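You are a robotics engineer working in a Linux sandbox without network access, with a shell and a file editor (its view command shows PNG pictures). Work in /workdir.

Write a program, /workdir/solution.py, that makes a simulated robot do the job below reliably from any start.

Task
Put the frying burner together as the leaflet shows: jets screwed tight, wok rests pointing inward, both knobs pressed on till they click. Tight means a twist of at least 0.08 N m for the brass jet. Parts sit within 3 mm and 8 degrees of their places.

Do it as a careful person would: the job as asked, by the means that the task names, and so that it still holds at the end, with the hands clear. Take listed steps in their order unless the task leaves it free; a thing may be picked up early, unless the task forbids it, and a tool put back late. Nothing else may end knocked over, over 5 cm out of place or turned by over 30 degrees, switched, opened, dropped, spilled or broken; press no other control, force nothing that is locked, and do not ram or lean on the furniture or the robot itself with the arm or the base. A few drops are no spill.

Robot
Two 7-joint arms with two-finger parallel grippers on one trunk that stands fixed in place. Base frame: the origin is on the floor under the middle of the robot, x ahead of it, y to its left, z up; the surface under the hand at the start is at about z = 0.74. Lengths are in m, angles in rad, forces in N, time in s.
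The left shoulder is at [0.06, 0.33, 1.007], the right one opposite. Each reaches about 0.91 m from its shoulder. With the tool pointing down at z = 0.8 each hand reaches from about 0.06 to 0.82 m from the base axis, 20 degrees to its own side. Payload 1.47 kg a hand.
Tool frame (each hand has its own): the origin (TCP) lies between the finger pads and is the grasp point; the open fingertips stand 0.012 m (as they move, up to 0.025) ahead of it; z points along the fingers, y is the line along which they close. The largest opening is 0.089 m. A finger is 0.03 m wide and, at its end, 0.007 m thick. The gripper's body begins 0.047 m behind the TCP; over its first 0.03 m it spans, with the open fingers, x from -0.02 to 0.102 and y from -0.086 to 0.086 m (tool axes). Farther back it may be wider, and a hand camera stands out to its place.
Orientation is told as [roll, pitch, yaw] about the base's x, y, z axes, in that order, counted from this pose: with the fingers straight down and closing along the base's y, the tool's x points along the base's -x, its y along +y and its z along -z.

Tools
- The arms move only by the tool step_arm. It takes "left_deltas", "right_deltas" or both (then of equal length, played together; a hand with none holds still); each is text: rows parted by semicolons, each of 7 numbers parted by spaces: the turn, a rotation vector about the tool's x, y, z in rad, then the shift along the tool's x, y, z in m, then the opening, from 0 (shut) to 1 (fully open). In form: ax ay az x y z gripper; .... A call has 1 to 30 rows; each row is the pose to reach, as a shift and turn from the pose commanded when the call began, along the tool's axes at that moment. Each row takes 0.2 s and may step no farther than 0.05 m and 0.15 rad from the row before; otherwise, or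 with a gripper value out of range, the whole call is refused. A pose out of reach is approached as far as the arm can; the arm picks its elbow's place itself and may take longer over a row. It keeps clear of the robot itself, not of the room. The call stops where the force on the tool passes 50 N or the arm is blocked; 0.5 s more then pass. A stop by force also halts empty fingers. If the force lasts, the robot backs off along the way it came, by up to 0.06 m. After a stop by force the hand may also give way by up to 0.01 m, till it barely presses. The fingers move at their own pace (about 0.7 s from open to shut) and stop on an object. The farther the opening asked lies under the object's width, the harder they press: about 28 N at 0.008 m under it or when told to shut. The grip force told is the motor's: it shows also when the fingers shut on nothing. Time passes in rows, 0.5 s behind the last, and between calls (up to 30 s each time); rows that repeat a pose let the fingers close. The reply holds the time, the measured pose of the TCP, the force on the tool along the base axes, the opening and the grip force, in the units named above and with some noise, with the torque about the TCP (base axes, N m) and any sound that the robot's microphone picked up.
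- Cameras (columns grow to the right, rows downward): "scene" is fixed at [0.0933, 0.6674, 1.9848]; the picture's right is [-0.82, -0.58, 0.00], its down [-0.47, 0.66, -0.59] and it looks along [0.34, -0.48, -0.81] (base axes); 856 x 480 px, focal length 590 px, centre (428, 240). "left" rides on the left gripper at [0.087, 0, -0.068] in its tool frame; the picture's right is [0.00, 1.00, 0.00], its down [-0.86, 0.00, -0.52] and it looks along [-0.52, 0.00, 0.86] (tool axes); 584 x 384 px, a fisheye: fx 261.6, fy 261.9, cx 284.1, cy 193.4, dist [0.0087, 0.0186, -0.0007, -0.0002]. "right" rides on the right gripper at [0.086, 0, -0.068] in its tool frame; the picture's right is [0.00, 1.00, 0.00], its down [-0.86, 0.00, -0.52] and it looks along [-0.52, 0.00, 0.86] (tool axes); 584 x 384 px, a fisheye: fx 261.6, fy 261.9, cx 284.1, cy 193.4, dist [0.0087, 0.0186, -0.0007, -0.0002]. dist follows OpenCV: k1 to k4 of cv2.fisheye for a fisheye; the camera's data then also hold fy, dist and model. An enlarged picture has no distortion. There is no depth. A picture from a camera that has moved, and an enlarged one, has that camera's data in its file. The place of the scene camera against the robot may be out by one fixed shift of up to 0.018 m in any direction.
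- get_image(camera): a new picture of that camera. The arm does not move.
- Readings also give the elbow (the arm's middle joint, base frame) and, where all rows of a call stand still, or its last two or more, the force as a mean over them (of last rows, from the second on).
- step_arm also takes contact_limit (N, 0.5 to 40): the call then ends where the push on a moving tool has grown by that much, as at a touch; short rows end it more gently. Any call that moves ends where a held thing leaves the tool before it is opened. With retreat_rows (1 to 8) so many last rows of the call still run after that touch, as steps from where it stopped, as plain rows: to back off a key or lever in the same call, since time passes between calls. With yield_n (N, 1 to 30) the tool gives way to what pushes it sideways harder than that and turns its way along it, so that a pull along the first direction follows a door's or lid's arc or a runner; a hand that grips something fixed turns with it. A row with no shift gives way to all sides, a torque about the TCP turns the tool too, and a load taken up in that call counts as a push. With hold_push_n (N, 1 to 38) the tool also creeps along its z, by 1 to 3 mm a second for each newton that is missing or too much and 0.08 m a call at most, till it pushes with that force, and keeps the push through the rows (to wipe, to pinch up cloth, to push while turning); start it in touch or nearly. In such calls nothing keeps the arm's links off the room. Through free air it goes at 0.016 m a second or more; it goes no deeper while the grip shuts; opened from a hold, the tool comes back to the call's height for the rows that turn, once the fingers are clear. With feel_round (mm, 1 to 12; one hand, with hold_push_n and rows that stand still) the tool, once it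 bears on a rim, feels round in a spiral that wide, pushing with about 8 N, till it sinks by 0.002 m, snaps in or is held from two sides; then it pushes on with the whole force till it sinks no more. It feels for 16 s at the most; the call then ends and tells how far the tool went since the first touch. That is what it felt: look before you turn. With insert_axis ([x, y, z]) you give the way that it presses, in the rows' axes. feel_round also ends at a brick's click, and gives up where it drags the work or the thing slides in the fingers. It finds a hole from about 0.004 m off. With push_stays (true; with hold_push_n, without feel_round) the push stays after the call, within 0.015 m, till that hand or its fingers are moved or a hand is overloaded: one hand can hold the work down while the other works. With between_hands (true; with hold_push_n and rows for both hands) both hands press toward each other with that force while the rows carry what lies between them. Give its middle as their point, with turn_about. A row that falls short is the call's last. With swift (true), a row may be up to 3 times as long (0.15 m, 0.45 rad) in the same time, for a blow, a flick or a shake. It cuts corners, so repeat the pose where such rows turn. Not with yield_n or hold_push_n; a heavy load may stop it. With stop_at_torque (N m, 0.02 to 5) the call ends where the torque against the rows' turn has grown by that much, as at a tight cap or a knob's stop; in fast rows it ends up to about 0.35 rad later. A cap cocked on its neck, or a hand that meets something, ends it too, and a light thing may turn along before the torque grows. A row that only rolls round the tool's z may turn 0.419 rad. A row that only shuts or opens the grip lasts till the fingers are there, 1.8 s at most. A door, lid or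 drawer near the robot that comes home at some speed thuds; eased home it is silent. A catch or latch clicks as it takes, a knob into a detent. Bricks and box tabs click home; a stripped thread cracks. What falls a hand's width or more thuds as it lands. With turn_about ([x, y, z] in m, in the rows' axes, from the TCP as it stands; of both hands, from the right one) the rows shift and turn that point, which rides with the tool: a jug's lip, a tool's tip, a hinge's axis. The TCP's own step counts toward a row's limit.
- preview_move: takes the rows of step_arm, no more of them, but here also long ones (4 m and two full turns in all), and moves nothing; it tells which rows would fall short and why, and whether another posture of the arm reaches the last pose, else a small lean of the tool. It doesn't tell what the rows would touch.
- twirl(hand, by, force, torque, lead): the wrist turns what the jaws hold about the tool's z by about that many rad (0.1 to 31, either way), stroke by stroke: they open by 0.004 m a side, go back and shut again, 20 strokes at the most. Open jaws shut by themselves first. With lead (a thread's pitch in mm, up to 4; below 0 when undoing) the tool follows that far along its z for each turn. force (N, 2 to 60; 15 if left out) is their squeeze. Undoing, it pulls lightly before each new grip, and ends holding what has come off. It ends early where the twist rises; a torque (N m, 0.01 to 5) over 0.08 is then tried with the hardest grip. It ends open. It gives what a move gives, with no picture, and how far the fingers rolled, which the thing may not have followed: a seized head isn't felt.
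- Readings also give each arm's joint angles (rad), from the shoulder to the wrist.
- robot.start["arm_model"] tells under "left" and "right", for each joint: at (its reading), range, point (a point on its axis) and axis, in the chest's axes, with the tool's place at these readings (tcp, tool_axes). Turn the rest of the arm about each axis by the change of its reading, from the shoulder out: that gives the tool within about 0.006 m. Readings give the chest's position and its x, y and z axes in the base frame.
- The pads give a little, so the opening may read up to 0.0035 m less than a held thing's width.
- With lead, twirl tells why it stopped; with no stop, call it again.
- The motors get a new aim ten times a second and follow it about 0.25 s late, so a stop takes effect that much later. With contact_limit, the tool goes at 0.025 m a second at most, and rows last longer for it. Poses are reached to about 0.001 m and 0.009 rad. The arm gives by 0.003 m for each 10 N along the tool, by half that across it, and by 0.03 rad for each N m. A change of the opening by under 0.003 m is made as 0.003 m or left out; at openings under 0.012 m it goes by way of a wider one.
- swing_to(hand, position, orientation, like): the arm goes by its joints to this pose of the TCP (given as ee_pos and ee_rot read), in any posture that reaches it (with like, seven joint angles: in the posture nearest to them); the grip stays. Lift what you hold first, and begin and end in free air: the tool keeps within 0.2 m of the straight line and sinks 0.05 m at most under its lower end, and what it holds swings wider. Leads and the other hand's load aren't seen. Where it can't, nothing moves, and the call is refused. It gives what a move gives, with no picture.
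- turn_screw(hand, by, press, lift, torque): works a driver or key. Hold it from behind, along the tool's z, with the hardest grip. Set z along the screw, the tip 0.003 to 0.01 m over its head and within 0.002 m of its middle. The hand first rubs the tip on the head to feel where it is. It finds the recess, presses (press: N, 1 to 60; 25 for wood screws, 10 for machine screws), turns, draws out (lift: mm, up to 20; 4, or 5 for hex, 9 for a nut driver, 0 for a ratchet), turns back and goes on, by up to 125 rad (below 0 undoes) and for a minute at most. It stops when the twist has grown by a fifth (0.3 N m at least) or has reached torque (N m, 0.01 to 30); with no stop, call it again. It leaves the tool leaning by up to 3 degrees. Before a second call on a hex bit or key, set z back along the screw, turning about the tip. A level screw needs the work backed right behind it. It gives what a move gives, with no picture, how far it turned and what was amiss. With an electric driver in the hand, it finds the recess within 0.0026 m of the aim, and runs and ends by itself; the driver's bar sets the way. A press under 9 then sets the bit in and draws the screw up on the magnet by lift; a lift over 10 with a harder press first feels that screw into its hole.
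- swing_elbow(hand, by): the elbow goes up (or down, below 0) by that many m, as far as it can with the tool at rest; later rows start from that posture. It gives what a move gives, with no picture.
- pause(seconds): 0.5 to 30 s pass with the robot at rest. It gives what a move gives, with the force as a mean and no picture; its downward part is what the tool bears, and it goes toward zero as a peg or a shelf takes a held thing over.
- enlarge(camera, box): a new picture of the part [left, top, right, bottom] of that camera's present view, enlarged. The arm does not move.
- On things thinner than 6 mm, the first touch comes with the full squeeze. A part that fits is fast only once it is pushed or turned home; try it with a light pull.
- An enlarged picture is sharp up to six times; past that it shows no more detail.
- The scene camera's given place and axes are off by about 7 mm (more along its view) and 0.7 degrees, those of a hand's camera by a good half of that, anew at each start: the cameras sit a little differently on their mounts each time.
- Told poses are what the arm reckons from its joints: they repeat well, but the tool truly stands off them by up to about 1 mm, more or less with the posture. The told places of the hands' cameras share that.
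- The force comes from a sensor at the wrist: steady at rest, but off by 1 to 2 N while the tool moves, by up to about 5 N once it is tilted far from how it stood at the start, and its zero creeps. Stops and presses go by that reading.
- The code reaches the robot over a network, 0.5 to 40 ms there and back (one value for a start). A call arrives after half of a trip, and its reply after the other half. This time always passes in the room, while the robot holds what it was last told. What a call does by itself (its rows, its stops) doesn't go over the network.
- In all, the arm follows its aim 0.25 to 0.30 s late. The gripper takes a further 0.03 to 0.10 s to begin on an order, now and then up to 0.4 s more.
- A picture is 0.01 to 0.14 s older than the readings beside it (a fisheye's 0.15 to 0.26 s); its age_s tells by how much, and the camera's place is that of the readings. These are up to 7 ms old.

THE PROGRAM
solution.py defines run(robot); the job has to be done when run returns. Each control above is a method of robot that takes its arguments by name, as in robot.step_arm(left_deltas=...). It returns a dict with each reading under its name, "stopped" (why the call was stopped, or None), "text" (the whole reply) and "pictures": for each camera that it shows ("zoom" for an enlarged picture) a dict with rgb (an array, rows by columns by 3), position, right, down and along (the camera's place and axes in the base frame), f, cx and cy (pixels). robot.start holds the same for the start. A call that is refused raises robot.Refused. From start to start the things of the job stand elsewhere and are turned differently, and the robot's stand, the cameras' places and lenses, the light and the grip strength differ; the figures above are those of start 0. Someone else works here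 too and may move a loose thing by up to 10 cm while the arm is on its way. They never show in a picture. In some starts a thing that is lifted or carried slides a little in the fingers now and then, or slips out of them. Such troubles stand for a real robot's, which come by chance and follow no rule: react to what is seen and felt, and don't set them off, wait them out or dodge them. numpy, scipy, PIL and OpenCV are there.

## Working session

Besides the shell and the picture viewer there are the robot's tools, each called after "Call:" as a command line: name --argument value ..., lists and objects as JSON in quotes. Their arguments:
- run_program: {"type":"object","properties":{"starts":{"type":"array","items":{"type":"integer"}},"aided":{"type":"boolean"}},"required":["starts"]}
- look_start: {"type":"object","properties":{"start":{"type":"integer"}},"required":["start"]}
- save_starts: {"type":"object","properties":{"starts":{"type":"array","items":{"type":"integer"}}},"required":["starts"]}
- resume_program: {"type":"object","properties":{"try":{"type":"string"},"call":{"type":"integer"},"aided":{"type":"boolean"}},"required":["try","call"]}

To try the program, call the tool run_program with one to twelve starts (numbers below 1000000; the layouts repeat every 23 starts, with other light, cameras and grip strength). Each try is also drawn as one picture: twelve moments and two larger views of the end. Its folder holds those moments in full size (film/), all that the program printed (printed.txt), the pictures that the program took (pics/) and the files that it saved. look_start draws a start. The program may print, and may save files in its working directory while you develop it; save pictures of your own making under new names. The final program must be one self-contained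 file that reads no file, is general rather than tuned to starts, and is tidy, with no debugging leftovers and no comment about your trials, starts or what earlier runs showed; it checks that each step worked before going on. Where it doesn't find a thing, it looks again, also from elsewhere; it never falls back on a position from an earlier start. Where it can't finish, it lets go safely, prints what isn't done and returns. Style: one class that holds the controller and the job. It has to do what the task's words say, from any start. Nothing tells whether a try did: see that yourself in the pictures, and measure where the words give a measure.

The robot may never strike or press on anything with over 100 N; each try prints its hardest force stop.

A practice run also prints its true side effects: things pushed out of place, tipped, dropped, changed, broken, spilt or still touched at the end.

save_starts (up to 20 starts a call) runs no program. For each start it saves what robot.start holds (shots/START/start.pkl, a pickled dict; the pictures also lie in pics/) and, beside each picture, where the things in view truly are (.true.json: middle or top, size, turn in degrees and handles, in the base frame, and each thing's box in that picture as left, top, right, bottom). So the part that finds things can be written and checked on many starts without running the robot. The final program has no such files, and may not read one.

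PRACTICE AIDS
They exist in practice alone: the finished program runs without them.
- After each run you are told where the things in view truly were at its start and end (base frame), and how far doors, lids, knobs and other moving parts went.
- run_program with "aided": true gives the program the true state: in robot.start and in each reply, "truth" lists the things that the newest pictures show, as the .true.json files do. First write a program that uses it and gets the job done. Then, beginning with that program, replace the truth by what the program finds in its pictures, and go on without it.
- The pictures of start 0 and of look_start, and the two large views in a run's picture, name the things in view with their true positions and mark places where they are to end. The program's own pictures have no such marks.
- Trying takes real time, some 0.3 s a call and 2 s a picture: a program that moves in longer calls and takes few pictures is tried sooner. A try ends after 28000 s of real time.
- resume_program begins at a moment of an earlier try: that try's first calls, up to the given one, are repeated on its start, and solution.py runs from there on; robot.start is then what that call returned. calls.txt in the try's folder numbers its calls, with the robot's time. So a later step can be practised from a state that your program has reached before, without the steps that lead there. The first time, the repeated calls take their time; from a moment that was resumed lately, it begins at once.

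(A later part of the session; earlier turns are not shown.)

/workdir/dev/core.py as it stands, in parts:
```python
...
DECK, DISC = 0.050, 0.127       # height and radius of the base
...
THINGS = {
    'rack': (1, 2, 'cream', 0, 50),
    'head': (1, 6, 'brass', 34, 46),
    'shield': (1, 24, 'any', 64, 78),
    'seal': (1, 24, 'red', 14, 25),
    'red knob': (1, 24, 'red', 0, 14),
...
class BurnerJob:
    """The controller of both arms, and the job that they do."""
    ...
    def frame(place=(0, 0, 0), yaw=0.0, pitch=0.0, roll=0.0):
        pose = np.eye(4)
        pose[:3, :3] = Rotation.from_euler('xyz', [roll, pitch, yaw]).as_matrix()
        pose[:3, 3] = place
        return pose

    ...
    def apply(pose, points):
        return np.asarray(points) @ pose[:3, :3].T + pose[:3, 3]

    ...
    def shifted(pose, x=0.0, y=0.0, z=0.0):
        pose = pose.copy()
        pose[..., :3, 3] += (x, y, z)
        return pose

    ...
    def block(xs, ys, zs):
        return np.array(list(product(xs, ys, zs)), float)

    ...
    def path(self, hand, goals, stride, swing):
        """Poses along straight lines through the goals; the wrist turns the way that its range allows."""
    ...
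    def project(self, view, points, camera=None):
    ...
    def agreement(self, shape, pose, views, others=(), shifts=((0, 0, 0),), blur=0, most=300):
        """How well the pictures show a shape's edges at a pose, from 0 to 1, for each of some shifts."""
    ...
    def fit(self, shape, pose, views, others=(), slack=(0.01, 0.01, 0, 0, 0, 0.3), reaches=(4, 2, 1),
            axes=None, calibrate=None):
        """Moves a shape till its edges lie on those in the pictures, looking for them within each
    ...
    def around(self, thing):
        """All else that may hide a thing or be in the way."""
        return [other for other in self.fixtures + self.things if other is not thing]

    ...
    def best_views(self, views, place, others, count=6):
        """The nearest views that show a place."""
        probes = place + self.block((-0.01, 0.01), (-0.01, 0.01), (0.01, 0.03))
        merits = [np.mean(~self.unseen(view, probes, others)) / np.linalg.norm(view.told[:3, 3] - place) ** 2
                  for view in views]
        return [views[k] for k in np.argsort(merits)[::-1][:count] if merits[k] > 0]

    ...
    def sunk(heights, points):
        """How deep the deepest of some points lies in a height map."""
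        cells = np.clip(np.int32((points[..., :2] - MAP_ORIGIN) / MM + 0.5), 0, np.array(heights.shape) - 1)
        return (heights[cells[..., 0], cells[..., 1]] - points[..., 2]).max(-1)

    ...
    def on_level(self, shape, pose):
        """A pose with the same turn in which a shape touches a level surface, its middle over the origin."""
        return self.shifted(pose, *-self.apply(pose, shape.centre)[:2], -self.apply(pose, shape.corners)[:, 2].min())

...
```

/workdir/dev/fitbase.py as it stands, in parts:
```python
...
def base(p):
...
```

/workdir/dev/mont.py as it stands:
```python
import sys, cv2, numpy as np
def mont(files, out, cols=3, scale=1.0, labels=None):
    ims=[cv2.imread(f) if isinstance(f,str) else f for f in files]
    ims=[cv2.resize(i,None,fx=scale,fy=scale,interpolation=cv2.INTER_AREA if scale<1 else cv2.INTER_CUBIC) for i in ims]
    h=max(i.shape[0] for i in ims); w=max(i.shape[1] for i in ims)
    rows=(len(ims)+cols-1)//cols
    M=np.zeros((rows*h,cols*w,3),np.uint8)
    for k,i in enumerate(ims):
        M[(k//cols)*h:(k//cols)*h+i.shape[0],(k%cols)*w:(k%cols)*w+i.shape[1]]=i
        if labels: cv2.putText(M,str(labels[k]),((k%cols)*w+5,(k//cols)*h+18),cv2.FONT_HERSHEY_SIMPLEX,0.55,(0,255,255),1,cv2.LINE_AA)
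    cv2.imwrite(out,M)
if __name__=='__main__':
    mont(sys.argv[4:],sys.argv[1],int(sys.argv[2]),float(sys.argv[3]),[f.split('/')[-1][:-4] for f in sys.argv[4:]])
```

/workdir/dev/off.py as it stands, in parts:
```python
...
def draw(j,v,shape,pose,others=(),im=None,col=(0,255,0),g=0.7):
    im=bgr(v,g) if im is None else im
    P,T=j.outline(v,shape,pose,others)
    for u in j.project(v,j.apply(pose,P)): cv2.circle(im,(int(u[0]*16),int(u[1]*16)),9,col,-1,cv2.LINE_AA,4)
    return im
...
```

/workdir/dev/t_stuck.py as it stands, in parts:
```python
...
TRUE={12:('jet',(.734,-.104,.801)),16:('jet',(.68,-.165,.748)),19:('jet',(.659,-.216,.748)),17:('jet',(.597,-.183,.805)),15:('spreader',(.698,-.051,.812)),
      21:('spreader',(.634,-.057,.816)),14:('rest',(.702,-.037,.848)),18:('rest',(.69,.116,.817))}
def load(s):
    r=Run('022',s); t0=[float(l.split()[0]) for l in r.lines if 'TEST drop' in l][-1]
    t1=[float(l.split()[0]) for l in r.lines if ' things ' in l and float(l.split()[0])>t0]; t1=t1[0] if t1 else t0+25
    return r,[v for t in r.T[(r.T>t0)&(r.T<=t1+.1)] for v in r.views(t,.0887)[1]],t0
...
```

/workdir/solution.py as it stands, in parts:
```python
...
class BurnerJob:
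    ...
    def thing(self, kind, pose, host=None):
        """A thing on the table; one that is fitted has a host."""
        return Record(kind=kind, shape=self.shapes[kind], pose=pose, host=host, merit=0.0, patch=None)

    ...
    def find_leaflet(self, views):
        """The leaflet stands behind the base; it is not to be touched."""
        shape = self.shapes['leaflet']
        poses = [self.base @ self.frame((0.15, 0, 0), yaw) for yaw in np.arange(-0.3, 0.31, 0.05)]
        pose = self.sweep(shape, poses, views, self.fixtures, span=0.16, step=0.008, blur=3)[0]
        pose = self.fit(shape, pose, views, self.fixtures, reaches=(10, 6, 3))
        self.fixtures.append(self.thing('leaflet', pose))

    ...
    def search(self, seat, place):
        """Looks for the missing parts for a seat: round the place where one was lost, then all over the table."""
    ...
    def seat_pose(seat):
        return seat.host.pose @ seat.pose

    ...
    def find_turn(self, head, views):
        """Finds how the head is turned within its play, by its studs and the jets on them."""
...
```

```bash
cd /workdir; cat dev/exp3.py dev/replay.py dev/off.py dev/t_stuck.py dev/src/90_dev.py dev/src/30_cam.py
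```

```text
import os
START = int(os.getcwd().split('start')[-1]) if 'start' in os.getcwd() else -1
RNG = np.random.default_rng(abs(START))
CASES = {0: 0, 1: 0, 3: 1, 7: 1, 8: START % 2, 9: 0, 10 + START % 2: 1, 12 + START % 2: 1 - START % 2, 14: 0, 15: 1}
_steps = BurnerJob.leaflet_steps
BurnerJob.leaflet_steps = lambda self: [s for k, s in enumerate(_steps(self)) if k in CASES and not setattr(s, 'case', CASES[k])]
BurnerJob.LIMIT = 62 * 60
BurnerJob.square_head = lambda self, seat: None
def find_turn(self, head, views, _old=BurnerJob.find_turn):
    seats = self.seats
    self.seats = seats + [s for k, s in enumerate(_steps(self)) if k not in CASES and s.kind == 'jet']
    _old(self, head, views)
    self.seats = seats
BurnerJob.find_turn = find_turn
_insert = BurnerJob.insert
def insert(self, plan, seat):
    if not seat.case:
        return _insert(self, plan, seat)
    seat.case, hand = 0, plan.hand
    goal = self.shifted(self.tool_for(self.seat_pose(seat), plan.leave), z=HOVER)
    way = (self.aim[hand] - goal)[:2, 3]
    goal = self.shifted(goal, *way / np.linalg.norm(way) * min(RNG.uniform(0.015, 0.11), np.linalg.norm(way)))
    self.pass_over(hand, goal, None)
    self.log('TEST drop', self.held.kind, (self.middle(self.held) - self.base[:3, 3]) * 1000)
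    for other in self.loose():
        if other.kind == seat.kind and other is not self.held:
            other.host = self.fixtures[1]
    self.set_fingers(hand, self.held_width + 0.02)
    self.set_fingers(hand, 0)
    self.held_width = 1
    raise RuntimeError('TEST')
BurnerJob.insert = insert
_fill = BurnerJob.fill
def fill(self, seat):
    done = _fill(self, seat)
    self.log('FILLED', seat.kind, done)
    for t in self.things:
        if t.host is self.fixtures[1]:
            t.host = None
    return done
BurnerJob.fill = fill
"""offline replay of a run's pictures"""
import sys, re, json, glob, numpy as np, cv2, pickle
from off import *
class Run:
    def __init__(r, run, s):
        j=r.j=BurnerJob(Fake(s%23)); j.log=lambda *a: None; j.log_fit=lambda *a: None
        r.d=d=f'/workdir/runs/{run}_start{s}'; B={}; r.lines=open(d+'/log.txt').read().split('\n')
        for l in r.lines:
            m=re.search(r'touched (\w+) \[(.*?)\] \[(.*?)\]',l)
            if m: B[m[1]]=np.array(m[2].split(),float)/1000; j.mount_error[m[1]]=j.nudge(np.array(m[3].split(),float)/1000)
        j.base=j.frame((B['left']+B['right'])/2); j.table=j.base[2,3]
        for h in HANDS:
            j.offset[h]=j.base[:3,3]-B[h]
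            data=json.load(open(f'{d}/pics/000_{h}.json')); data['rgb']=cv2.imread(f'{d}/pics/000_{h}.png')[:,:,::-1]; j.lens[h]=j.picture(h,data)
        j.fixtures=[j.thing('base',j.base)]
        r.T=np.array([float(l.split()[1]) for l in open(d+'/calls.txt') if 'get_image' in l])
        r.P=sorted(int(f.split('/')[-1].split('_')[0]) for f in glob.glob(d+'/pics/*t.png') if '/000_' not in f)
    def views(r, t, width):
        j=r.j; n=r.P[np.abs(r.T-t).argmin()]; out=[]
        for k in (n,n+1):
            f=glob.glob(f'{r.d}/pics/{k:03d}_*.json')
            if not f: break
            f=f[0]; data=json.load(open(f)); data['rgb']=cv2.imread(f[:-5]+'.png')[:,:,::-1]
            if k==n: hand='left' if 'left' in f else 'right'
            j.now[hand+'_width']=width; out.append(j.picture(hand,data))
        return hand,out
"""offline access to survey data"""
import sys, pickle, glob, json, numpy as np, cv2
sys.path.insert(0,'/workdir/dev')
import core
from core import BurnerJob, Record, MM, HANDS
from mont import mont
from util import truth
class Fake:
    def __init__(s,i): s.start=pickle.load(open(f'/workdir/shots/{i}/start.pkl','rb'))
def job(i):
    j=BurnerJob(Fake(i)); d=pickle.load(open(sorted(glob.glob(f'/workdir/runs/0[01][90]_start{i}/survey.pkl'))[-1],'rb'))
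    j.views=d['views']
    for v in j.views+d['cal']['left']+d['cal']['right']: v.cache={}
    return j,d
def bgr(v,g=1.0): 
    im=v.rgb if hasattr(v,'rgb') else v
    return np.clip(255*(im[:,:,::-1]/255.)**g,0,255).astype(np.uint8).copy()

def draw(j,v,shape,pose,others=(),im=None,col=(0,255,0),g=0.7):
    im=bgr(v,g) if im is None else im
    P,T=j.outline(v,shape,pose,others)
    for u in j.project(v,j.apply(pose,P)): cv2.circle(im,(int(u[0]*16),int(u[1]*16)),9,col,-1,cv2.LINE_AA,4)
    return im
def caljob(i):
    j,d=job(i); out,j.mount_error=pickle.load(open(f'/workdir/dev/cal{i}.pkl','rb'))
    j.base=j.frame([*(out[0][:2,3]+out[1][:2,3])/2,0.74],(j.yaw_of(out[0])+j.yaw_of(out[1]))/2)
    j.offset={'right':j.base[:3,3]-out[0][:3,3],'left':j.base[:3,3]-out[1][:3,3]}
    return j,d
from replay import *
TRUE={12:('jet',(.734,-.104,.801)),16:('jet',(.68,-.165,.748)),19:('jet',(.659,-.216,.748)),17:('jet',(.597,-.183,.805)),15:('spreader',(.698,-.051,.812)),
      21:('spreader',(.634,-.057,.816)),14:('rest',(.702,-.037,.848)),18:('rest',(.69,.116,.817))}
def load(s):
    r=Run('022',s); t0=[float(l.split()[0]) for l in r.lines if 'TEST drop' in l][-1]
    t1=[float(l.split()[0]) for l in r.lines if ' things ' in l and float(l.split()[0])>t0]; t1=t1[0] if t1 else t0+25
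    return r,[v for t in r.T[(r.T>t0)&(r.T<=t1+.1)] for v in r.views(t,.0887)[1]],t0
if __name__=='__main__':
    ims=[]
    for s,(kind,p) in TRUE.items():
        r,views,t0=load(s); j=r.j; p=np.array(p); v=j.best_views(views[::2],p-(0,0,.015),j.fixtures)[0]
        u=j.project(v,p[None])[0]; im=cv2.getRectSubPix(bgr(v,.7),(120,100),(float(u[0]),float(u[1]))); ims.append(cv2.resize(im,None,fx=2.7,fy=2.7,interpolation=cv2.INTER_CUBIC))
        print(s,[re.sub(r'(things \d+).*; ',r'\1 ',l).strip()[:70] for l in r.lines if l and float(l.split()[0])>t0 and re.search(' things | plan ',l)][:4])
    mont(ims,'/tmp/stuck.png',4,1,list(TRUE))

    # ---- development only
    NAMES = {'jet': 'brass jet', 'rest': 'wok rest', 'seal': 'fibre seal', 'head': 'burner head', 'spreader': 'flame spreader',
             'shield': 'wind shield', 'red knob': 'red valve knob', 'black knob': 'black valve knob'}
    calls, fits, logfile, keep = 0, 0, None, True

    def log(self, *what):
        import time
        if BurnerJob.logfile is None:
            BurnerJob.logfile, BurnerJob.t0 = open('log.txt', 'w'), time.time()
        def f(v):
            if isinstance(v, (float, np.floating)):
                return f'{v:.4g}'
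            if isinstance(v, np.ndarray):
                return '[' + ' '.join(f'{x:.1f}' if abs(v).max() > 1 else f'{x:.2f}' for x in v.ravel()) + ']'
            return str(v)

    LIMIT = 100 * 60

    def log_trouble(self, trouble):
        import traceback
        if type(trouble) is not RuntimeError:
            self.log('BUG', traceback.format_exc())
            print('BUG', repr(trouble))

    def log_call(self, control, arguments, reply):
        import time
        if self.logfile and time.time() - BurnerJob.t0 > self.LIMIT:
            self.log('WATCHDOG')
            print('WATCHDOG')
            raise Watchdog
        if control in ('step_arm',):
            h = 'left' if 'left_deltas' in arguments else 'right'
            extra = [l for l in reply['text'].split('\n') if not l.startswith(('left_', 'right_', 't:', 'chest', 'truth')) and 'allow a turn' not in l]
            opts = {k: v for k, v in arguments.items() if 'deltas' not in k}
            self.log('   .', h[0], arguments[h + '_deltas'].count(';') + 1, opts or '', np.array(reply[h + '_ee_pos']) * 1000,
                     'F', reply[h + '_contact_force'], 'Tz', reply[h + '_wrist_torque'][2], 'w', reply[h + '_width'],
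                     'j3', reply[h + '_joint angles'][2], ' | '.join(extra).replace("; the commanded pose now lies on the row's line, as far along as the tool got", '')
                     .replace('the force on the tool changed by as much as was asked', 'TOUCH')[:400])

    def true_error(self, kind, pose):
        shape = self.shapes[kind]
        c = self.apply(pose, (shape.corners.min(0) + shape.corners.max(0)) / 2)
        m = [x for x in self.now.get('truth') or [] if x['name'] == self.NAMES.get(kind)]
        if not m:
            return ''
        x = min(m, key=lambda x: np.linalg.norm(c - x['centre']))
        return 'true-est ' + ' '.join(f'{v:.0f}' for v in (x['centre'] - c) * 1000) + f" tilt {x.get('tilt')}"

    def log_fit(self, thing, pose, views, merit):
        BurnerJob.fits += 1
        d = np.r_[(pose - thing.pose)[:3, 3] * 1000, np.degrees(Rotation.from_matrix(pose[:3, :3] @ thing.pose[:3, :3].T).as_rotvec())]
        self.log(f'  fit{self.fits:03d}', thing.kind + '*' * (thing is self.held), f'{merit:.2f}', 'moved', ' '.join(f'{v:.1f}' for v in d), self.true_error(thing.kind, pose))
        if self.keep and not (thing is self.held and merit < 0.4):
            import os
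            os.makedirs('fits', exist_ok=True)
            v = views[-1]
            im = np.uint8(255 * (v.rgb[:, :, ::-1] / 255.) ** 0.7).copy()
            for u in self.project(v, self.apply(pose, self.outline(v, thing.shape, pose, self.around(thing))[0])):
                cv2.circle(im, (int(u[0] * 16), int(u[1] * 16)), 12, (0, 255, 0), -1, cv2.LINE_AA, 4)
            cv2.imwrite(f'fits/{self.fits:03d}.jpg', im)

    def log_things(self):
        self.log('things', len(self.things), '; '.join(f"{t.kind} {t.merit:.2f} {t.pose[0, 3]:.3f} {t.pose[1, 3]:.3f} {t.pose[2, 3]:.3f}" + ('' if t.pose[2, 2] > .98 else ' LYING')
                                                        for t in self.things if t.host is None))

    def log_plan(self, plan):
        tilt = lambda p: round(np.degrees(np.arccos(min(1, -p[2, 2]))))
        self.log('plan', plan.part.kind, plan.hand, 'relay' * plan.relay + 'slide' * plan.slide, 'makeshift' * plan.grip.makeshift, plan.cost, 'tilts', tilt(plan.take), tilt(plan.leave),
                 'w', plan.grip.width, 'gaps', plan.take_gap, plan.leave_gap, plan.take[:3, 3] * 1000, plan.leave[:3, 3] * 1000)

    # ------------------------------------------------------------------ cameras

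    @staticmethod
    def told_camera(data):
        pose = np.eye(4)
        axes = np.column_stack([data['right'], data['down'], data['along']])
        pose[:3, :3] = Rotation.from_matrix(axes).as_matrix()
        pose[:3, 3] = data['position']
        return pose

    def picture(self, hand, data):
        told = self.told_camera(data)
        return Record(hand=hand, told=told, tool=told @ np.linalg.inv(self.mount[hand]),
                      width=self.now[hand + '_width'], rgb=np.asarray(data['rgb']), cache={},
                      focal=np.array([data['f'], data.get('fy', data['f'])]),
                      centre=np.array([data['cx'], data['cy']]),
                      fisheye=np.array(data['dist']) if data.get('model') == 'fisheye' else None)

    def camera(self, view):
        return self.shifted(view.told @ self.mount_error[view.hand], *self.offset[view.hand])

    def project(self, view, points, camera=None):
        points = np.asarray(points)
        inverse = np.linalg.inv(self.camera(view) if camera is None else camera).astype(points.dtype)
        x, y, z = (inverse[:3, :3] @ points.reshape(-1, 3).T + inverse[:3, 3:]).reshape(3, *points.shape[:-1])
        if view.fisheye is None:
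            scale = 1 / np.maximum(z, 1e-4)
        else:
            radius = np.sqrt(x * x + y * y) + 1e-9
            angle = np.arctan2(radius, z)
            scale = angle * np.polyval(np.array([*view.fisheye[::-1], 1], points.dtype), angle * angle) / radius
        (fx, fy), (cx, cy) = view.focal.tolist(), view.centre.tolist()
        return np.stack([cx + fx * x * scale, cy + fy * y * scale], -1)

    def snap(self, hand):
        self.call('pause', seconds=0.5)
        return self.picture(hand, self.call('get_image', camera=hand)['pictures'][hand])

    def zoom(self, hand, points, border=12):
        """An enlarged picture of the part of the present view that holds these points."""
        lens = self.lens[hand]
        pixels = self.project(lens, points, self.tool(hand) @ self.mount[hand] @ self.mount_error[hand])
        size = np.array(lens.rgb.shape[1::-1])
        low, high = np.clip(pixels.min(0), 0, size), np.clip(pixels.max(0), 0, size)
        half = int(np.clip((high - low).max() / 2 + border, 50, 150))
        middle = np.clip((low + high) / 2, half, size - half).astype(int)
        box = [int(v) for v in (*(middle - half), *(middle + half))]
        return self.picture(hand, self.call('enlarge', camera=hand, box=box)['pictures']['zoom'])

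    def look(self, hand, points):
        """A wide picture, and an enlarged one of these points."""
        return [self.snap(hand), self.zoom(hand, points)]
```

```bash
cd /workdir; cat dev/src/40_fit.py
```

```text
    # ------------------------------------------------------------------ matching shapes to pictures

    @staticmethod
    def blocked(shape, points, eye):
        """Which points the shape hides from the eye; all in the shape's frame."""
        way = eye - points
        length = np.linalg.norm(way, axis=1)
        way = way / length[:, None]
        apart = shape.middles - points[:, None]
        along = np.clip((apart * way[:, None]).sum(2), 0, length[:, None])
        near = ((apart - along[..., None] * way[:, None]) ** 2).sum(2) < shape.radii ** 2
        hidden = np.zeros(len(points), bool)
        for k in np.flatnonzero(near.any(0)):
            rays, planes = np.flatnonzero(near[:, k] & ~hidden), shape.planes[k]
            rate = way[rays] @ planes[:, :3].T + 1e-12
            meet = -(points[rays] @ planes[:, :3].T + planes[:, 3] + 2e-5) / rate
            enter = np.where(rate < 0, meet, 3e-4).max(1, initial=3e-4)
            hidden[rays] = enter < np.minimum(np.where(rate > 0, meet, 9).min(1), length[rays])
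        return hidden

    def unseen(self, view, points, others=()):
        """Which points lie outside the picture, behind the fingers or behind other things."""
        camera = self.camera(view)
        pixels, sight = self.project(view, points), points - camera[:3, 3]
        hidden = ((pixels < 3) | (pixels > np.array(view.rgb.shape[1::-1]) - 4)).any(1)
        hidden |= sight @ camera[:3, 2] < 0.53 * np.linalg.norm(sight, axis=1)
        hidden |= self.project(self.lens[view.hand], points, camera)[:, 1] > 350
        if 'fingers' not in view.cache:
            view.cache['fingers'] = self.shape(self.hand_solids(view.width)[1:])
        fingers = Record(shape=view.cache['fingers'], pose=self.shifted(view.tool, *self.offset[view.hand]))
        for other in (fingers, *others):
            inverse = np.linalg.inv(other.pose)
            hidden[~hidden] = self.blocked(other.shape, self.apply(inverse, points[~hidden]),
                                           self.apply(inverse, camera[:3, 3]))
        return hidden

    def outline(self, view, shape, pose, others=(), most=900):
        """The points of a shape's rims and creases that a view shows, with their directions."""
        eye = self.apply(np.linalg.inv(pose), self.camera(view)[:3, 3])
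        front_a, front_b = (((eye - shape.points) * face).sum(1) > 0 for face in (shape.face_a, shape.face_b))
        crease = (shape.face_a * shape.face_b).sum(1) < 0.9
        chosen = np.flatnonzero((front_a ^ front_b) | (front_a & front_b & crease))
        chosen = chosen[::len(chosen) // most + 1]
        chosen = chosen[~self.unseen(view, self.apply(pose, shape.points[chosen]), others)]
        chosen = chosen[~self.blocked(shape, shape.points[chosen], eye)]
        return shape.points[chosen], shape.tangents[chosen]

    def normals(self, view, points, tangents):
        """The pixels of edge points, and the directions across their edges in the picture."""
        pixels = self.project(view, points)
        along = self.project(view, points + 1e-4 * tangents) - pixels
        along /= np.linalg.norm(along, axis=-1, keepdims=True) + 1e-12
        return pixels, along[..., ::-1] * (1, -1)

    @staticmethod
    def sample(image, pixels):
        pixels = np.float32(pixels)
        return cv2.remap(image, pixels[..., 0], pixels[..., 1], cv2.INTER_LINEAR, borderMode=cv2.BORDER_REPLICATE)

    @staticmethod
    def smooth(view):
        if 'smooth' not in view.cache:
            view.cache['smooth'] = cv2.GaussianBlur(np.float32(view.rgb), (0, 0), 1.1 if view.fisheye is None else 0.8)
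        return view.cache['smooth']

    def edge_field(self, view, blur=0):
        """For each pixel how surely an edge passes there, as a vector at twice the edge's angle."""
        if blur not in view.cache:
            if blur:
                view.cache[blur] = cv2.GaussianBlur(self.edge_field(view), (0, 0), blur)
            else:
                down, right = np.gradient(np.log(self.smooth(view) + 25), axis=(0, 1))
                power = (right ** 2 + down ** 2).sum(2, keepdims=True)
                field = np.dstack([(right ** 2 - down ** 2).sum(2), (2 * right * down).sum(2)])
                view.cache[blur] = field / (power + max(6 * np.median(power), 4e-4))
        return view.cache[blur]

    def agreement(self, shape, pose, views, others=(), shifts=((0, 0, 0),), blur=0, most=300):
        """How well the pictures show a shape's edges at a pose, from 0 to 1, for each of some shifts."""
        total, count = np.zeros(len(shifts)), 1e-9
        for view in views:
            points, tangents = self.outline(view, shape, pose, others, most)
            if len(points) > 8:
                points = self.apply(pose, points)
                x, y = self.normals(view, points, tangents @ pose[:3, :3].T)[1].T
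                pixels = self.project(view, np.float32(points) + np.float32(shifts)[:, None])
                field = self.sample(self.edge_field(view, blur), pixels)
                total += field[..., 0] @ (x * x - y * y) + field[..., 1] @ (2 * x * y)
                count += len(points)
        return total / (count + 20)

    def sweep(self, shape, poses, views, others=(), span=0.012, step=0.002, blur=1):
        """The best of some poses, each also shifted over a level grid, and its agreement."""
        line = np.arange(-span, span + step / 2, step)
        shifts = self.block(line, line, [0])
        scores = np.array([self.agreement(shape, pose, views, others, shifts, blur, 160) for pose in poses])
        best, shift = np.unravel_index(scores.argmax(), scores.shape)
        return self.shifted(poses[best], *shifts[shift]), scores.max()

    def find_edges(self, view, points, tangents, reach):
        """The nearest clear edge across each point's own: its pixel, its normal and a weight."""
        pixels, across = self.normals(view, points, tangents)
        steps = np.arange(-reach - 1, reach + 1.01, 0.5)
        line = pixels[:, None] + steps[:, None] * across[:, None]
        along = across[:, None, ::-1] * (1, -1)
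        profile = sum(self.sample(self.smooth(view), line + k * along) for k in (-1.5, 0, 1.5)) / 3
        slope = np.linalg.norm(profile[:, 2:] - profile[:, :-2], axis=2) * 100 / (profile[:, 1:-1].mean(2) + 40)
        before, here, after = slope[:, :-2], slope[:, 1:-1], slope[:, 2:]
        merit = ((here >= before) & (here > after)) * np.minimum(here, 10) * np.exp(-(steps[2:-2] / reach) ** 2)
        best = np.arange(len(points)), merit.argmax(1)
        bend = np.minimum(before[best] - 2 * here[best] + after[best], -1e-6)
        offset = steps[2:-2][best[1]] + np.clip(0.25 * (before[best] - after[best]) / bend, -0.5, 0.5)
        weight = np.clip(here[best] / 8, 0, 1) * (merit[best] > 0) * (here[best] > 1.5)
        return pixels + offset[:, None] * across, across, weight

    def fit(self, shape, pose, views, others=(), slack=(0.01, 0.01, 0, 0, 0, 0.3), reaches=(4, 2, 1),
            axes=None, calibrate=None):
        """Moves a shape till its edges lie on those in the pictures, looking for them within each
        of the reaches (mm) in turn.  The slack tells how far it may shift and turn along the given
        axes (level ones through the shape, if none); with calibrate, that hand's camera moves too."""
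        axes = self.frame(self.apply(pose, shape.centre)) if axes is None else axes
        local, mount = np.linalg.inv(axes) @ pose, self.mount_error[calibrate or HANDS[0]]
        slack = np.r_[slack, [0.005] * 3 + [0.01] * 3 if calibrate else [0] * 6]
        free, state = np.flatnonzero(slack), np.zeros(12)

        def placed(state):
            if calibrate:
                self.mount_error[calibrate] = mount @ self.nudge(state[6:])
            return axes @ self.nudge(state[:6]) @ local

        def misfit(state):
            pose = placed(state)
            return np.concatenate([((self.project(view, self.apply(pose, points)) - pixels) * across).sum(1) / scale
                                   for view, points, scale, pixels, across, _ in matches])

        for reach in reaches:
            pose, matches = placed(state), []
            for view in views:
                points, tangents = self.outline(view, shape, pose, others)
                if len(points) > 8:
                    distance = np.linalg.norm(self.apply(pose, points).mean(0) - view.told[:3, 3])
                    pixels = max(1.5, np.ceil(2 * reach * MM * view.focal[0] / distance) / 2)
                    edges = self.find_edges(view, self.apply(pose, points), tangents @ pose[:3, :3].T, pixels)
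                    matches.append((view, points, max(0.4, pixels / 5), *edges))
            for _ in range(4 if matches else 0):
                error = misfit(state)
                slopes = np.column_stack([(misfit(state + 1e-6 * np.eye(12)[k]) - error) / 1e-6 for k in free])
                weights = 0.1 * np.concatenate([match[-1] for match in matches]) / (1 + error ** 2)
                state[free] -= np.linalg.solve(slopes.T * weights @ slopes + np.diag(slack[free] ** -2.0),
                                               slopes.T * weights @ error + state[free] / slack[free] ** 2)
        return placed(state)
```

```bash
cd /workdir/dev; sed -i 's/BurnerJob(Fake(s%23))/BurnerJob(Fake(0))/' replay.py; python3 t_stuck.py
```

```text
12 ['254.8 things 17 jet 0.46 0.720 -0.099 0.804 LYING', '275.9 things 17 jet 0.26 0.720 -0.100 0.804 LYING', '375.9 things 16 spreader 0.58 0.539 0.183 0.739', '477.4 things 16 spreader 0.58 0.539 0.183 0.739']
16 ['225.3 things 17 jet 0.44 0.670 -0.152 0.747 LYING', '225.3 plan rest right relay  0.4828 tilts 0 0 w 0.0118 gaps 0.005 0.00', '357.4 things 17 jet 0.35 0.670 -0.152 0.747 LYING', '457.8 things 16 spreader 0.62 0.426 0.363 0.739']
19 ['467.6 things 17 jet 0.48 0.651 -0.202 0.749 LYING', '467.6 plan rest right relay  0.3052 tilts 0 0 w 0.0118 gaps 0.005 0.00', '509.8 things 17 rest 0.67 0.376 -0.106 0.740', '509.8 plan rest right relay  0.3212 tilts 0 0 w 0.0118 gaps 0.005 0.00']
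17 ['360.5 things 16 spreader 0.66 0.499 0.057 0.739', '460.8 things 17 jet 0.47 0.776 -0.497 0.746 LYING', '460.8 plan rest right relay  0.8122 tilts 10 10 w 0.0118 gaps 0.005 0.', '520.1 plan jet right relay  3.801 tilts 19 51 w 0.016 gaps 0.005 0.005']
15 ['683.4 things 17 spreader 0.31 0.837 -0.078 0.751 LYING', '781.3 things 17 spreader 0.36 0.993 0.055 0.801 LYING', '880.9 things 17 spreader 0.30 0.694 -0.025 0.740', '975.5 things 17 spreader 0.31 0.678 -0.039 0.770 LYING']
21 ['541.3 things 17 spreader 0.29 0.770 -0.017 0.751 LYING', '641.9 things 17 spreader 0.26 0.665 -0.253 0.751 LYING', '641.9 plan rest right relay  0.586 tilts 0 0 w 0.0118 gaps 0.005 0.005', '769.9 things 17 spreader 0.26 1.009 -0.016 0.751 LYING']
14 ['787.7 things 16 jet 0.63 0.612 -0.275 0.740', '887.6 things 17 rest 0.29 0.583 -0.064 0.752 LYING']
18 ['674.9 things 16 jet 0.60 0.707 -0.192 0.740', '773.4 things 17 rest 0.34 0.289 -0.502 0.879 LYING', '773.4 plan rest right relay makeshift 5.995 tilts 39 50 w 0.0218 gaps ']
```

View /tmp/stuck.png

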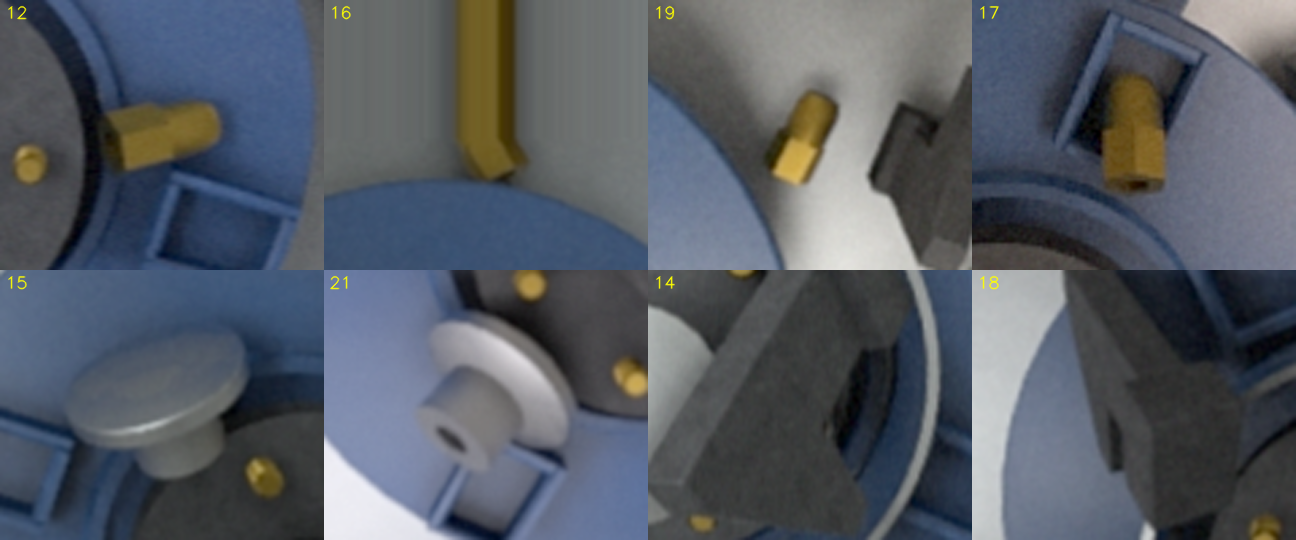

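```bash
cd /workdir; cat > dev/slips.py <<'EOF'
import sys, glob, os, json, numpy as np
from PIL import Image, ImageDraw
tiles=[]
for d in sys.argv[1:]:
    fs=[f for f in glob.glob(d+'/pics/*.json') if 'zoom' not in f and 'scene' not in f and '/000_' not in f]
    fs.sort(key=lambda f:int(os.path.basename(f).split('_')[0]))
    calls=[l.split() for l in open(d+'/calls.txt')]
    idx=[i for i,c in enumerate(calls) if 'get_image' in c]
    J=[json.load(open(f)) for f in fs]
    z=np.array([j['position'][2] for j in J])
    for k in range(22,len(J)-3):
        if (z[k:k+3]>0.99).all() and z[k-1]<0.99:
            print(d,os.path.basename(fs[k]),'prev cam',np.round(J[k-1]['position'],3),'t',calls[idx[k-1]][1],[ (c[1],c[3][:6]) for c in calls[idx[k-1]+2:idx[k]]][:5], 'look at', np.round(np.mean([j['position'] for j in J[k:k+4]],0),2))
            im=Image.open(fs[k+1]).convert('RGB').point(lambda v:int(255*(v/255)**0.7)); ImageDraw.Draw(im).text((5,5),fs[k+1],fill=(255,255,0)); tiles.append(im.resize((438,288)))
M=Image.new('RGB',(438*3,288*((len(tiles)+2)//3)))
for i,t in enumerate(tiles): M.paste(t,(i%3*438,i//3*288))
M.save('/tmp/v.png')
EOF
python3 dev/slips.py runs/023_start{42,44,45,58}
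```

```text
runs/023_start42 799_right.json prev cam [ 0.721 -0.213  0.905] t 961.5 [('963.2', 'step_a'), ('965.0', 'step_a'), ('966.0', 'pause')] look at [ 0.71 -0.28  1.  ]Traceback (most recent call last):
  File "/workdir/dev/slips.py", line 14, in <module>
    im=Image.open(fs[k+1]).convert('RGB').point(lambda v:int(255*(v/255)**0.7)); ImageDraw.Draw(im).text((5,5),fs[k+1],fill=(255,255,0)); tiles.append(im.resize((438,288)))
       ~~~~~~~~~~^^^^^^^^^
    raise UnidentifiedImageError(msg)
PIL.UnidentifiedImageError: cannot identify image file 'runs/023_start42/pics/803_right.json'
```

View /tmp/v.png

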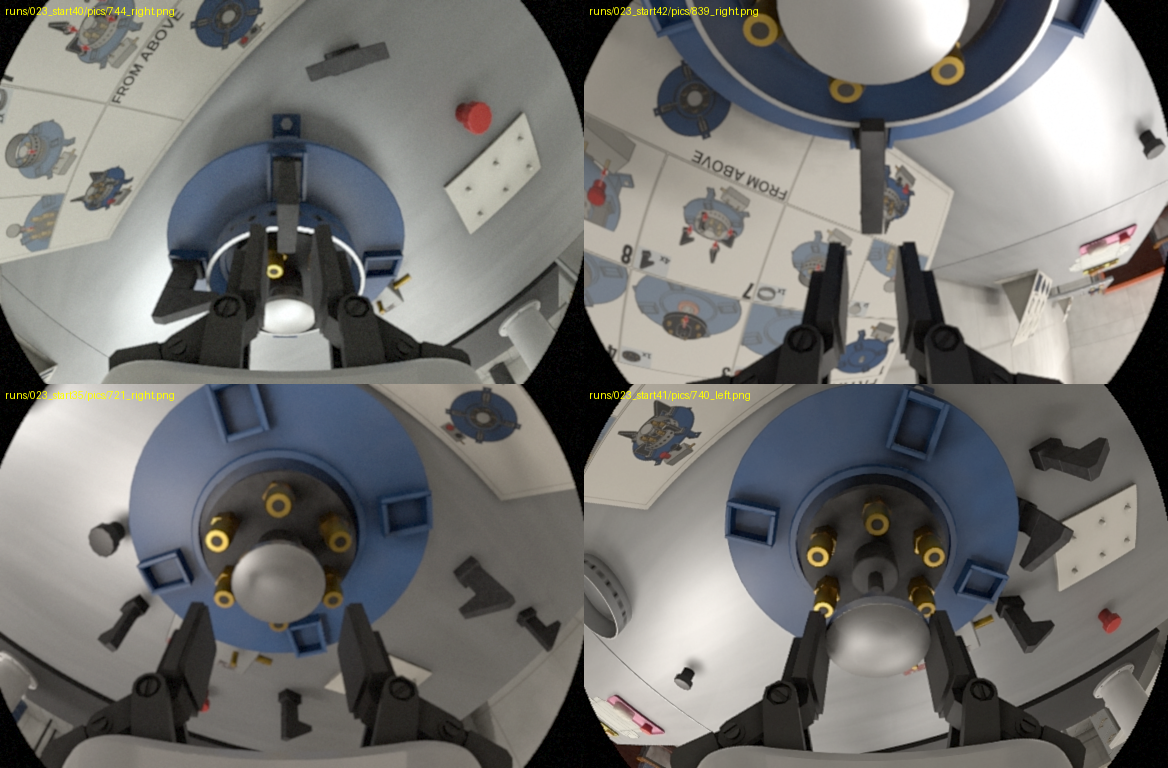

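```bash
cd /workdir; sed -i "s/Image.open(fs\[k+1\])/Image.open(fs[k+1][:-4]+'png')/; s/if (z\[k:k+3\]>0.99).all() and z\[k-1\]<0.99:/if (z[k:k+3]>0.97).all() and z[k-1]<0.97:/" dev/slips.py; python3 dev/slips.py runs/023_start{42,44,45,58}
```

```text
runs/023_start42 799_right.json prev cam [ 0.721 -0.213  0.905] t 961.5 [('963.2', 'step_a'), ('965.0', 'step_a'), ('966.0', 'pause')] look at [ 0.71 -0.28  1.  ]
runs/023_start42 932_right.json prev cam [ 0.794 -0.394  0.879] t 1132.2 [('1133.6', 'step_a'), ('1136.5', 'step_a'), ('1137.5', 'pause')] look at [ 0.72 -0.35  1.  ]
runs/023_start42 982_right.json prev cam [0.323 0.012 0.776] t 1218.3 [('1221.0', 'step_a'), ('1223.1', 'step_a'), ('1224.2', 'pause')] look at [ 0.37 -0.12  1.  ]
runs/023_start44 716_right.json prev cam [ 0.598 -0.31   0.891] t 840.4 [('842.5', 'step_a'), ('845.7', 'step_a'), ('846.8', 'pause')] look at [ 0.55 -0.26  1.  ]
runs/023_start44 831_right.json prev cam [ 0.536 -0.336  0.811] t 1008.3 [('1011.1', 'step_a'), ('1015.0', 'step_a'), ('1016.0', 'pause')] look at [ 0.53 -0.2   1.  ]
runs/023_start44 886_left.json prev cam [ 0.471 -0.13   0.912] t 1086.7 [('1089.1', 'step_a'), ('1090.6', 'swing_'), ('1091.8', 'step_a'), ('1092.8', 'pause')] look at [0.53 0.29 1.05]
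runs/023_start45 152_left.json prev cam [0.799 0.266 0.853] t 153.3 [('155.2', 'step_a'), ('157.8', 'step_a'), ('158.8', 'pause')] look at [0.72 0.27 1.  ]
runs/023_start45 203_left.json prev cam [ 0.52  -0.086  0.885] t 210.9 [('214.2', 'step_a'), ('215.3', 'swing_'), ('216.3', 'pause')] look at [ 0.46 -0.03  1.  ]
runs/023_start58 360_right.json prev cam [ 0.609 -0.455  0.883] t 414.0 [('416.9', 'step_a'), ('417.9', 'pause')] look at [ 0.52 -0.44  1.  ]
runs/023_start58 817_right.json prev cam [ 0.553 -0.008  0.886] t 961.7 [('963.2', 'step_a'), ('966.6', 'step_a'), ('967.6', 'pause')] look at [0.49 0.04 1.  ]
```

View /tmp/v.png

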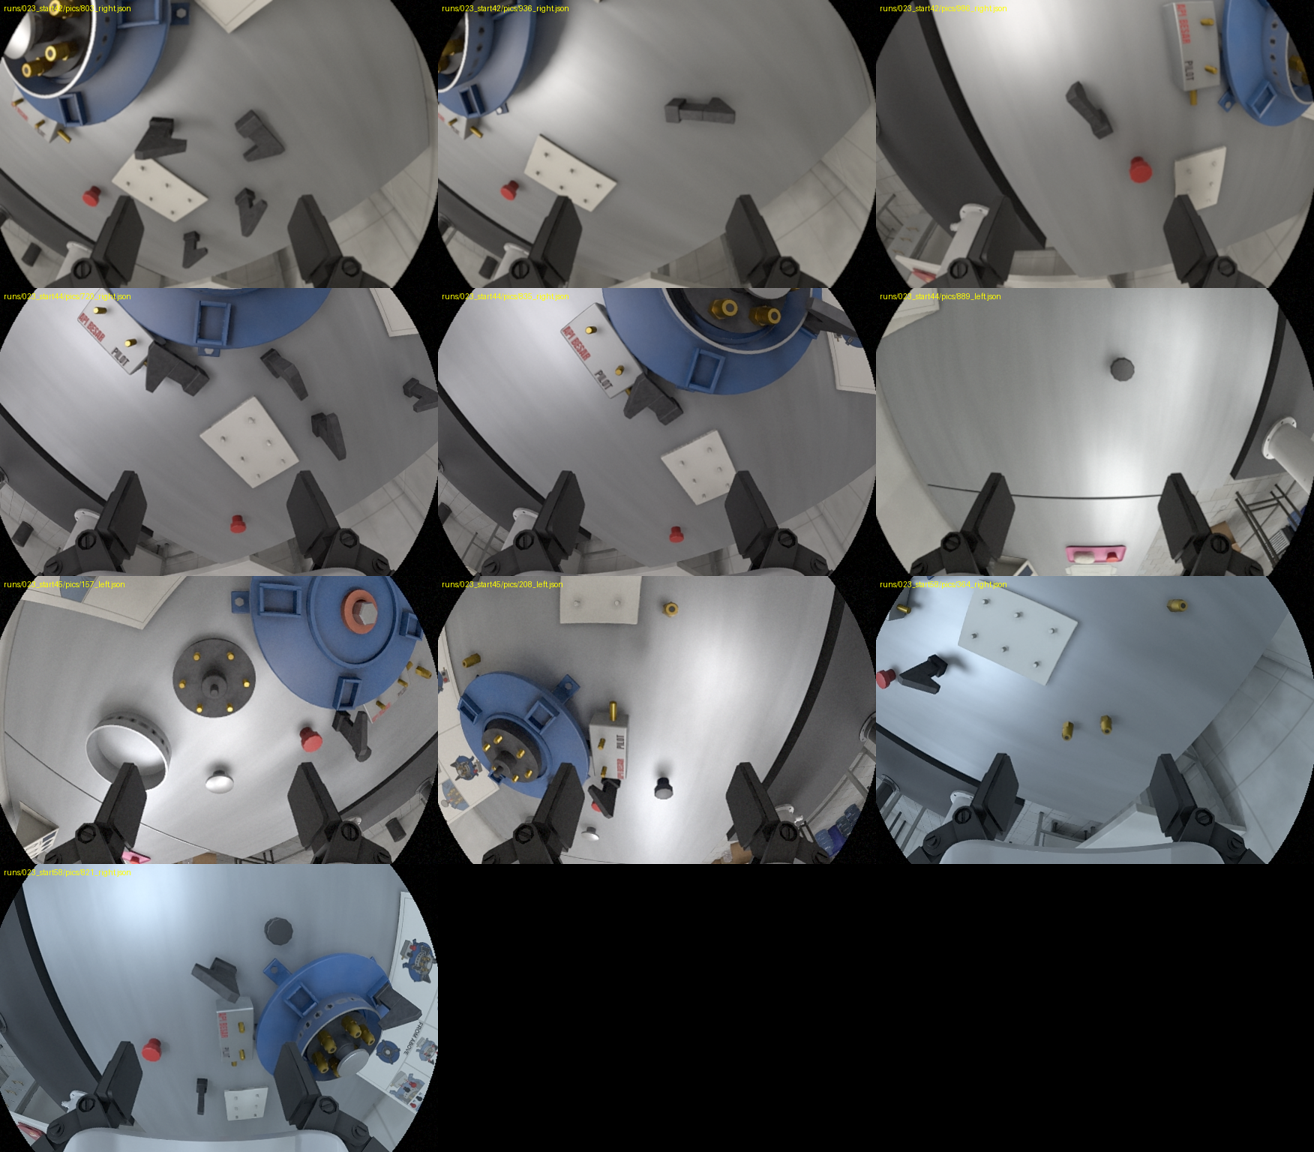

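```bash
cd /workdir/dev
cat > t_prop_data.py <<'EOF'
from t_stuck import *
def scene(s):
    r,views,t0=load(s); j=r.j; kind,p=TRUE[s]; views=views[::2]
    j.fixtures=[j.thing('base',j.base),j.thing('feet',j.base)]
    j.find_leaflet(views)
    done=[l.split('FILLED')[1].split()[0] for l in r.lines if 'FILLED' in l and 'True' in l and float(l.split()[0])<t0]
    order=[0,1,3,7,8,9,10+s%2,12+s%2]
    for k in order[:len(done)]:
        seat=j.seats[k]; seat.host=next(t for t in j.fixtures+j.things if t.kind==seat.on)
        seat.part=j.thing(seat.kind,j.seat_pose(seat),seat.host); j.things.append(seat.part)
        if seat.kind=='head': j.find_turn(seat.part,views)
    last=[l for l in r.lines if ' things ' in l and float(l.split()[0])<t0][-1]
    drop=[l for l in r.lines if 'TEST drop' in l][-1]
    near=np.array(re.search(r'\[(.*)\]',drop)[1].split(),float)/1000+j.base[:3,3]
    return j,views,kind,np.array(p),near,done
if __name__=='__main__':
    out={}
    for s in TRUE:
        j,views,kind,p,near,done=scene(s); print(s,kind,len(views),done,((p-j.base[:3,3])*1000).round(),((near-j.base[:3,3])*1000).round())
        j.log=j.log_fit=j.robot=None
        for v in views: v.cache={}
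        out[s]=(dict(j.__dict__),views,kind,p,near)
    pickle.dump(out,open('/workdir/dev/prop.pkl','wb'))
EOF
time python3 t_prop_data.py; grep -n "SETBACK\|things" ../runs/022_start12/log.txt | cut -c1-110 | head
```

```text
12 jet 4 ['seal', 'head'] [ 69. -34.  62.] [ 41. -58. 122.]
16 jet 4 ['seal', 'head'] [  15. -146.    9.] [-33. -22. 122.]
19 jet 4 ['seal', 'head', 'jet'] [  -6. -148.    8.] [ -23. -122.  122.]
17 jet 4 ['seal', 'head', 'jet'] [-68. -63.  66.] [-36. -47. 122.]
15 spreader 4 ['seal', 'head', 'jet', 'jet'] [-18.  69.  72.] [-28.  37. 148.]
21 spreader 4 ['seal', 'head', 'jet', 'jet'] [-31.  62.  76.] [-48.  67. 149.]
14 rest 4 ['seal', 'head', 'jet', 'jet', 'spreader', 'shield'] [ 37. -16. 108.] [ 57. -13. 155.]
18 rest 4 ['seal', 'head', 'jet', 'jet', 'spreader', 'shield'] [26. 86. 77.] [ 47.  32. 176.]
40: 100.3 things 17 rack 0.57 0.530 -0.327 0.739; head 0.53 0.699 0.081 0.739; shield 0.65 0.711 0.323 0.739; 
138: 241.5 SETBACK the jet has slipped out of the fingers
152: 254.8 things 17 rack 0.57 0.531 -0.327 0.739; shield 0.65 0.711 0.323 0.739; red knob 0.80 0.364 -0.098 0
153: 254.8 SETBACK the jet cannot be gripped where it seems to be
167: 275.9 things 17 rack 0.57 0.530 -0.328 0.739; shield 0.65 0.711 0.323 0.739; red knob 0.80 0.364 -0.098 0
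168: 275.9 SETBACK the jet cannot be gripped where it seems to be
205: 375.9 things 16 rack 0.57 0.530 -0.326 0.739; shield 0.65 0.711 0.324 0.739; red knob 0.80 0.364 -0.098 0
241: 477.4 things 16 rack 0.57 0.530 -0.326 0.739; shield 0.65 0.711 0.324 0.739; red knob 0.80 0.364 -0.098 0
277: 575.8 things 16 rack 0.57 0.530 -0.326 0.739; shield 0.65 0.711 0.324 0.739; red knob 0.80 0.364 -0.098 0
real	0m5.930s
user	0m8.006s
sys	0m0.303s
```

```bash
cd /workdir/dev; cat > t_prop.py <<'EOF'
from off import *
import time
from core import THINGS, DECK, Rotation, product
D=pickle.load(open('/workdir/dev/prop.pkl','rb'))
def get(s):
    d,views,kind,p,near=D[s]; j=BurnerJob.__new__(BurnerJob); j.__dict__.update(d); j.log=j.log_fit=lambda *a:None
    return j,views,kind,p,near
def attitudes(self, kind, step=0.35):
    spins = np.arange(0, 2*np.pi, step) if THINGS[kind][1] == 1 else [0]
    return [self.frame(yaw=yaw, pitch=tilt) @ self.frame(yaw=spin) for tilt in np.arange(step/2, np.pi, step)
            for yaw in np.linspace(0, 2*np.pi, int(2*np.pi*np.sin(tilt)/step)+1, endpoint=False) for spin in spins]
def propped(self, kind, place, views, span=0.03, step=0.004, blur=2, keep=25, astep=0.35):
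    shape, others, relief = self.shapes[kind], self.around(None), self.relief()
    views = self.best_views(views, place, others, 4)
    line = np.arange(-span, span + step / 2, step)
    shifts, guesses = self.block(line, line, [0]), []
    for turn in attitudes(self, kind, astep):
        pose = self.frame(place) @ self.on_level(shape, turn)
        shifts[:, 2] = 0
        shifts[:, 2] = self.sunk(relief.fine, np.float32(self.apply(pose, shape.points[::len(shape.points) // 60])) + np.float32(shifts)[:, None])
        scores = self.agreement(shape, pose, views, (), shifts, blur, 80)
        guesses.append((scores.max(), self.shifted(pose, *shifts[scores.argmax()])))
    out=[]
    for sc, pose in sorted(guesses, key=lambda g: -g[0])[:keep]:
        pose = self.fit(shape, pose, views, others, (0.005, 0.005, 0.005, 0.2, 0.2, 0.2), (5, 4, 3, 2, 1.5))
        out.append((self.agreement(shape, pose, views, others)[0], sc, pose))
    return out
def mid(j,kind,pose):
    c=j.shapes[kind].corners; return j.apply(pose,(c.min(0)+c.max(0))/2)
if __name__=='__main__':
    ims=[]
    for s in map(int,sys.argv[1:]):
        j,views,kind,p,near=get(s); t=time.time()
        out=propped(j,kind,p+(0.011,-0.009,-0.015),views)
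        rank=np.argsort([-o[0] for o in out])
        print(s,kind,f'{time.time()-t:.0f}s',[(int(k),round(float(out[k][0]),2),round(float(out[k][1]),2),int(np.linalg.norm(mid(j,kind,out[k][2])-p)*1000)) for k in rank[:6]])
        pose=out[rank[0]][2]
        for v in j.best_views(views,p-(0,0,.015),j.fixtures)[:2]:
            u=j.project(v,p[None])[0]; im=cv2.getRectSubPix(draw(j,v,j.shapes[kind],pose,j.around(None)),(150,130),(float(u[0]),float(u[1]))); ims.append(cv2.resize(im,None,fx=2,fy=2,interpolation=cv2.INTER_CUBIC))
    mont(ims,'/tmp/v.png',4,1)
EOF
time python3 t_prop.py 12 17 15 21 14 18
```

```text
12 jet 4s [(2, 0.58, 0.23, 1), (0, 0.58, 0.31, 1), (3, 0.42, 0.23, 2), (10, 0.4, 0.18, 1), (1, 0.37, 0.23, 1), (5, 0.35, 0.2, 2)]
17 jet 4s [(3, 0.66, 0.27, 1), (0, 0.66, 0.34, 1), (2, 0.41, 0.29, 2), (1, 0.36, 0.29, 2), (6, 0.36, 0.24, 3), (11, 0.36, 0.18, 2)]
15 spreader 4s [(0, 0.66, 0.31, 1), (1, 0.5, 0.18, 16), (3, 0.35, 0.17, 2), (2, 0.27, 0.17, 5), (4, 0.24, 0.16, 3), (10, 0.24, 0.13, 20)]
21 spreader 4s [(0, 0.82, 0.41, 1), (1, 0.82, 0.41, 1), (5, 0.82, 0.3, 1), (6, 0.63, 0.29, 1), (2, 0.6, 0.34, 1), (8, 0.58, 0.27, 12)]
14 rest 14s [(0, 0.37, 0.2, 2), (19, 0.23, 0.14, 24), (22, 0.2, 0.13, 5), (16, 0.19, 0.14, 5), (8, 0.19, 0.15, 2), (1, 0.19, 0.17, 54)]
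18 rest 13s [(5, 0.3, 0.14, 4), (0, 0.21, 0.15, 21), (3, 0.19, 0.14, 50), (13, 0.19, 0.12, 12), (6, 0.19, 0.13, 58), (4, 0.18, 0.14, 41)]
real	0m42.039s
user	0m41.550s
sys	0m0.225s
```

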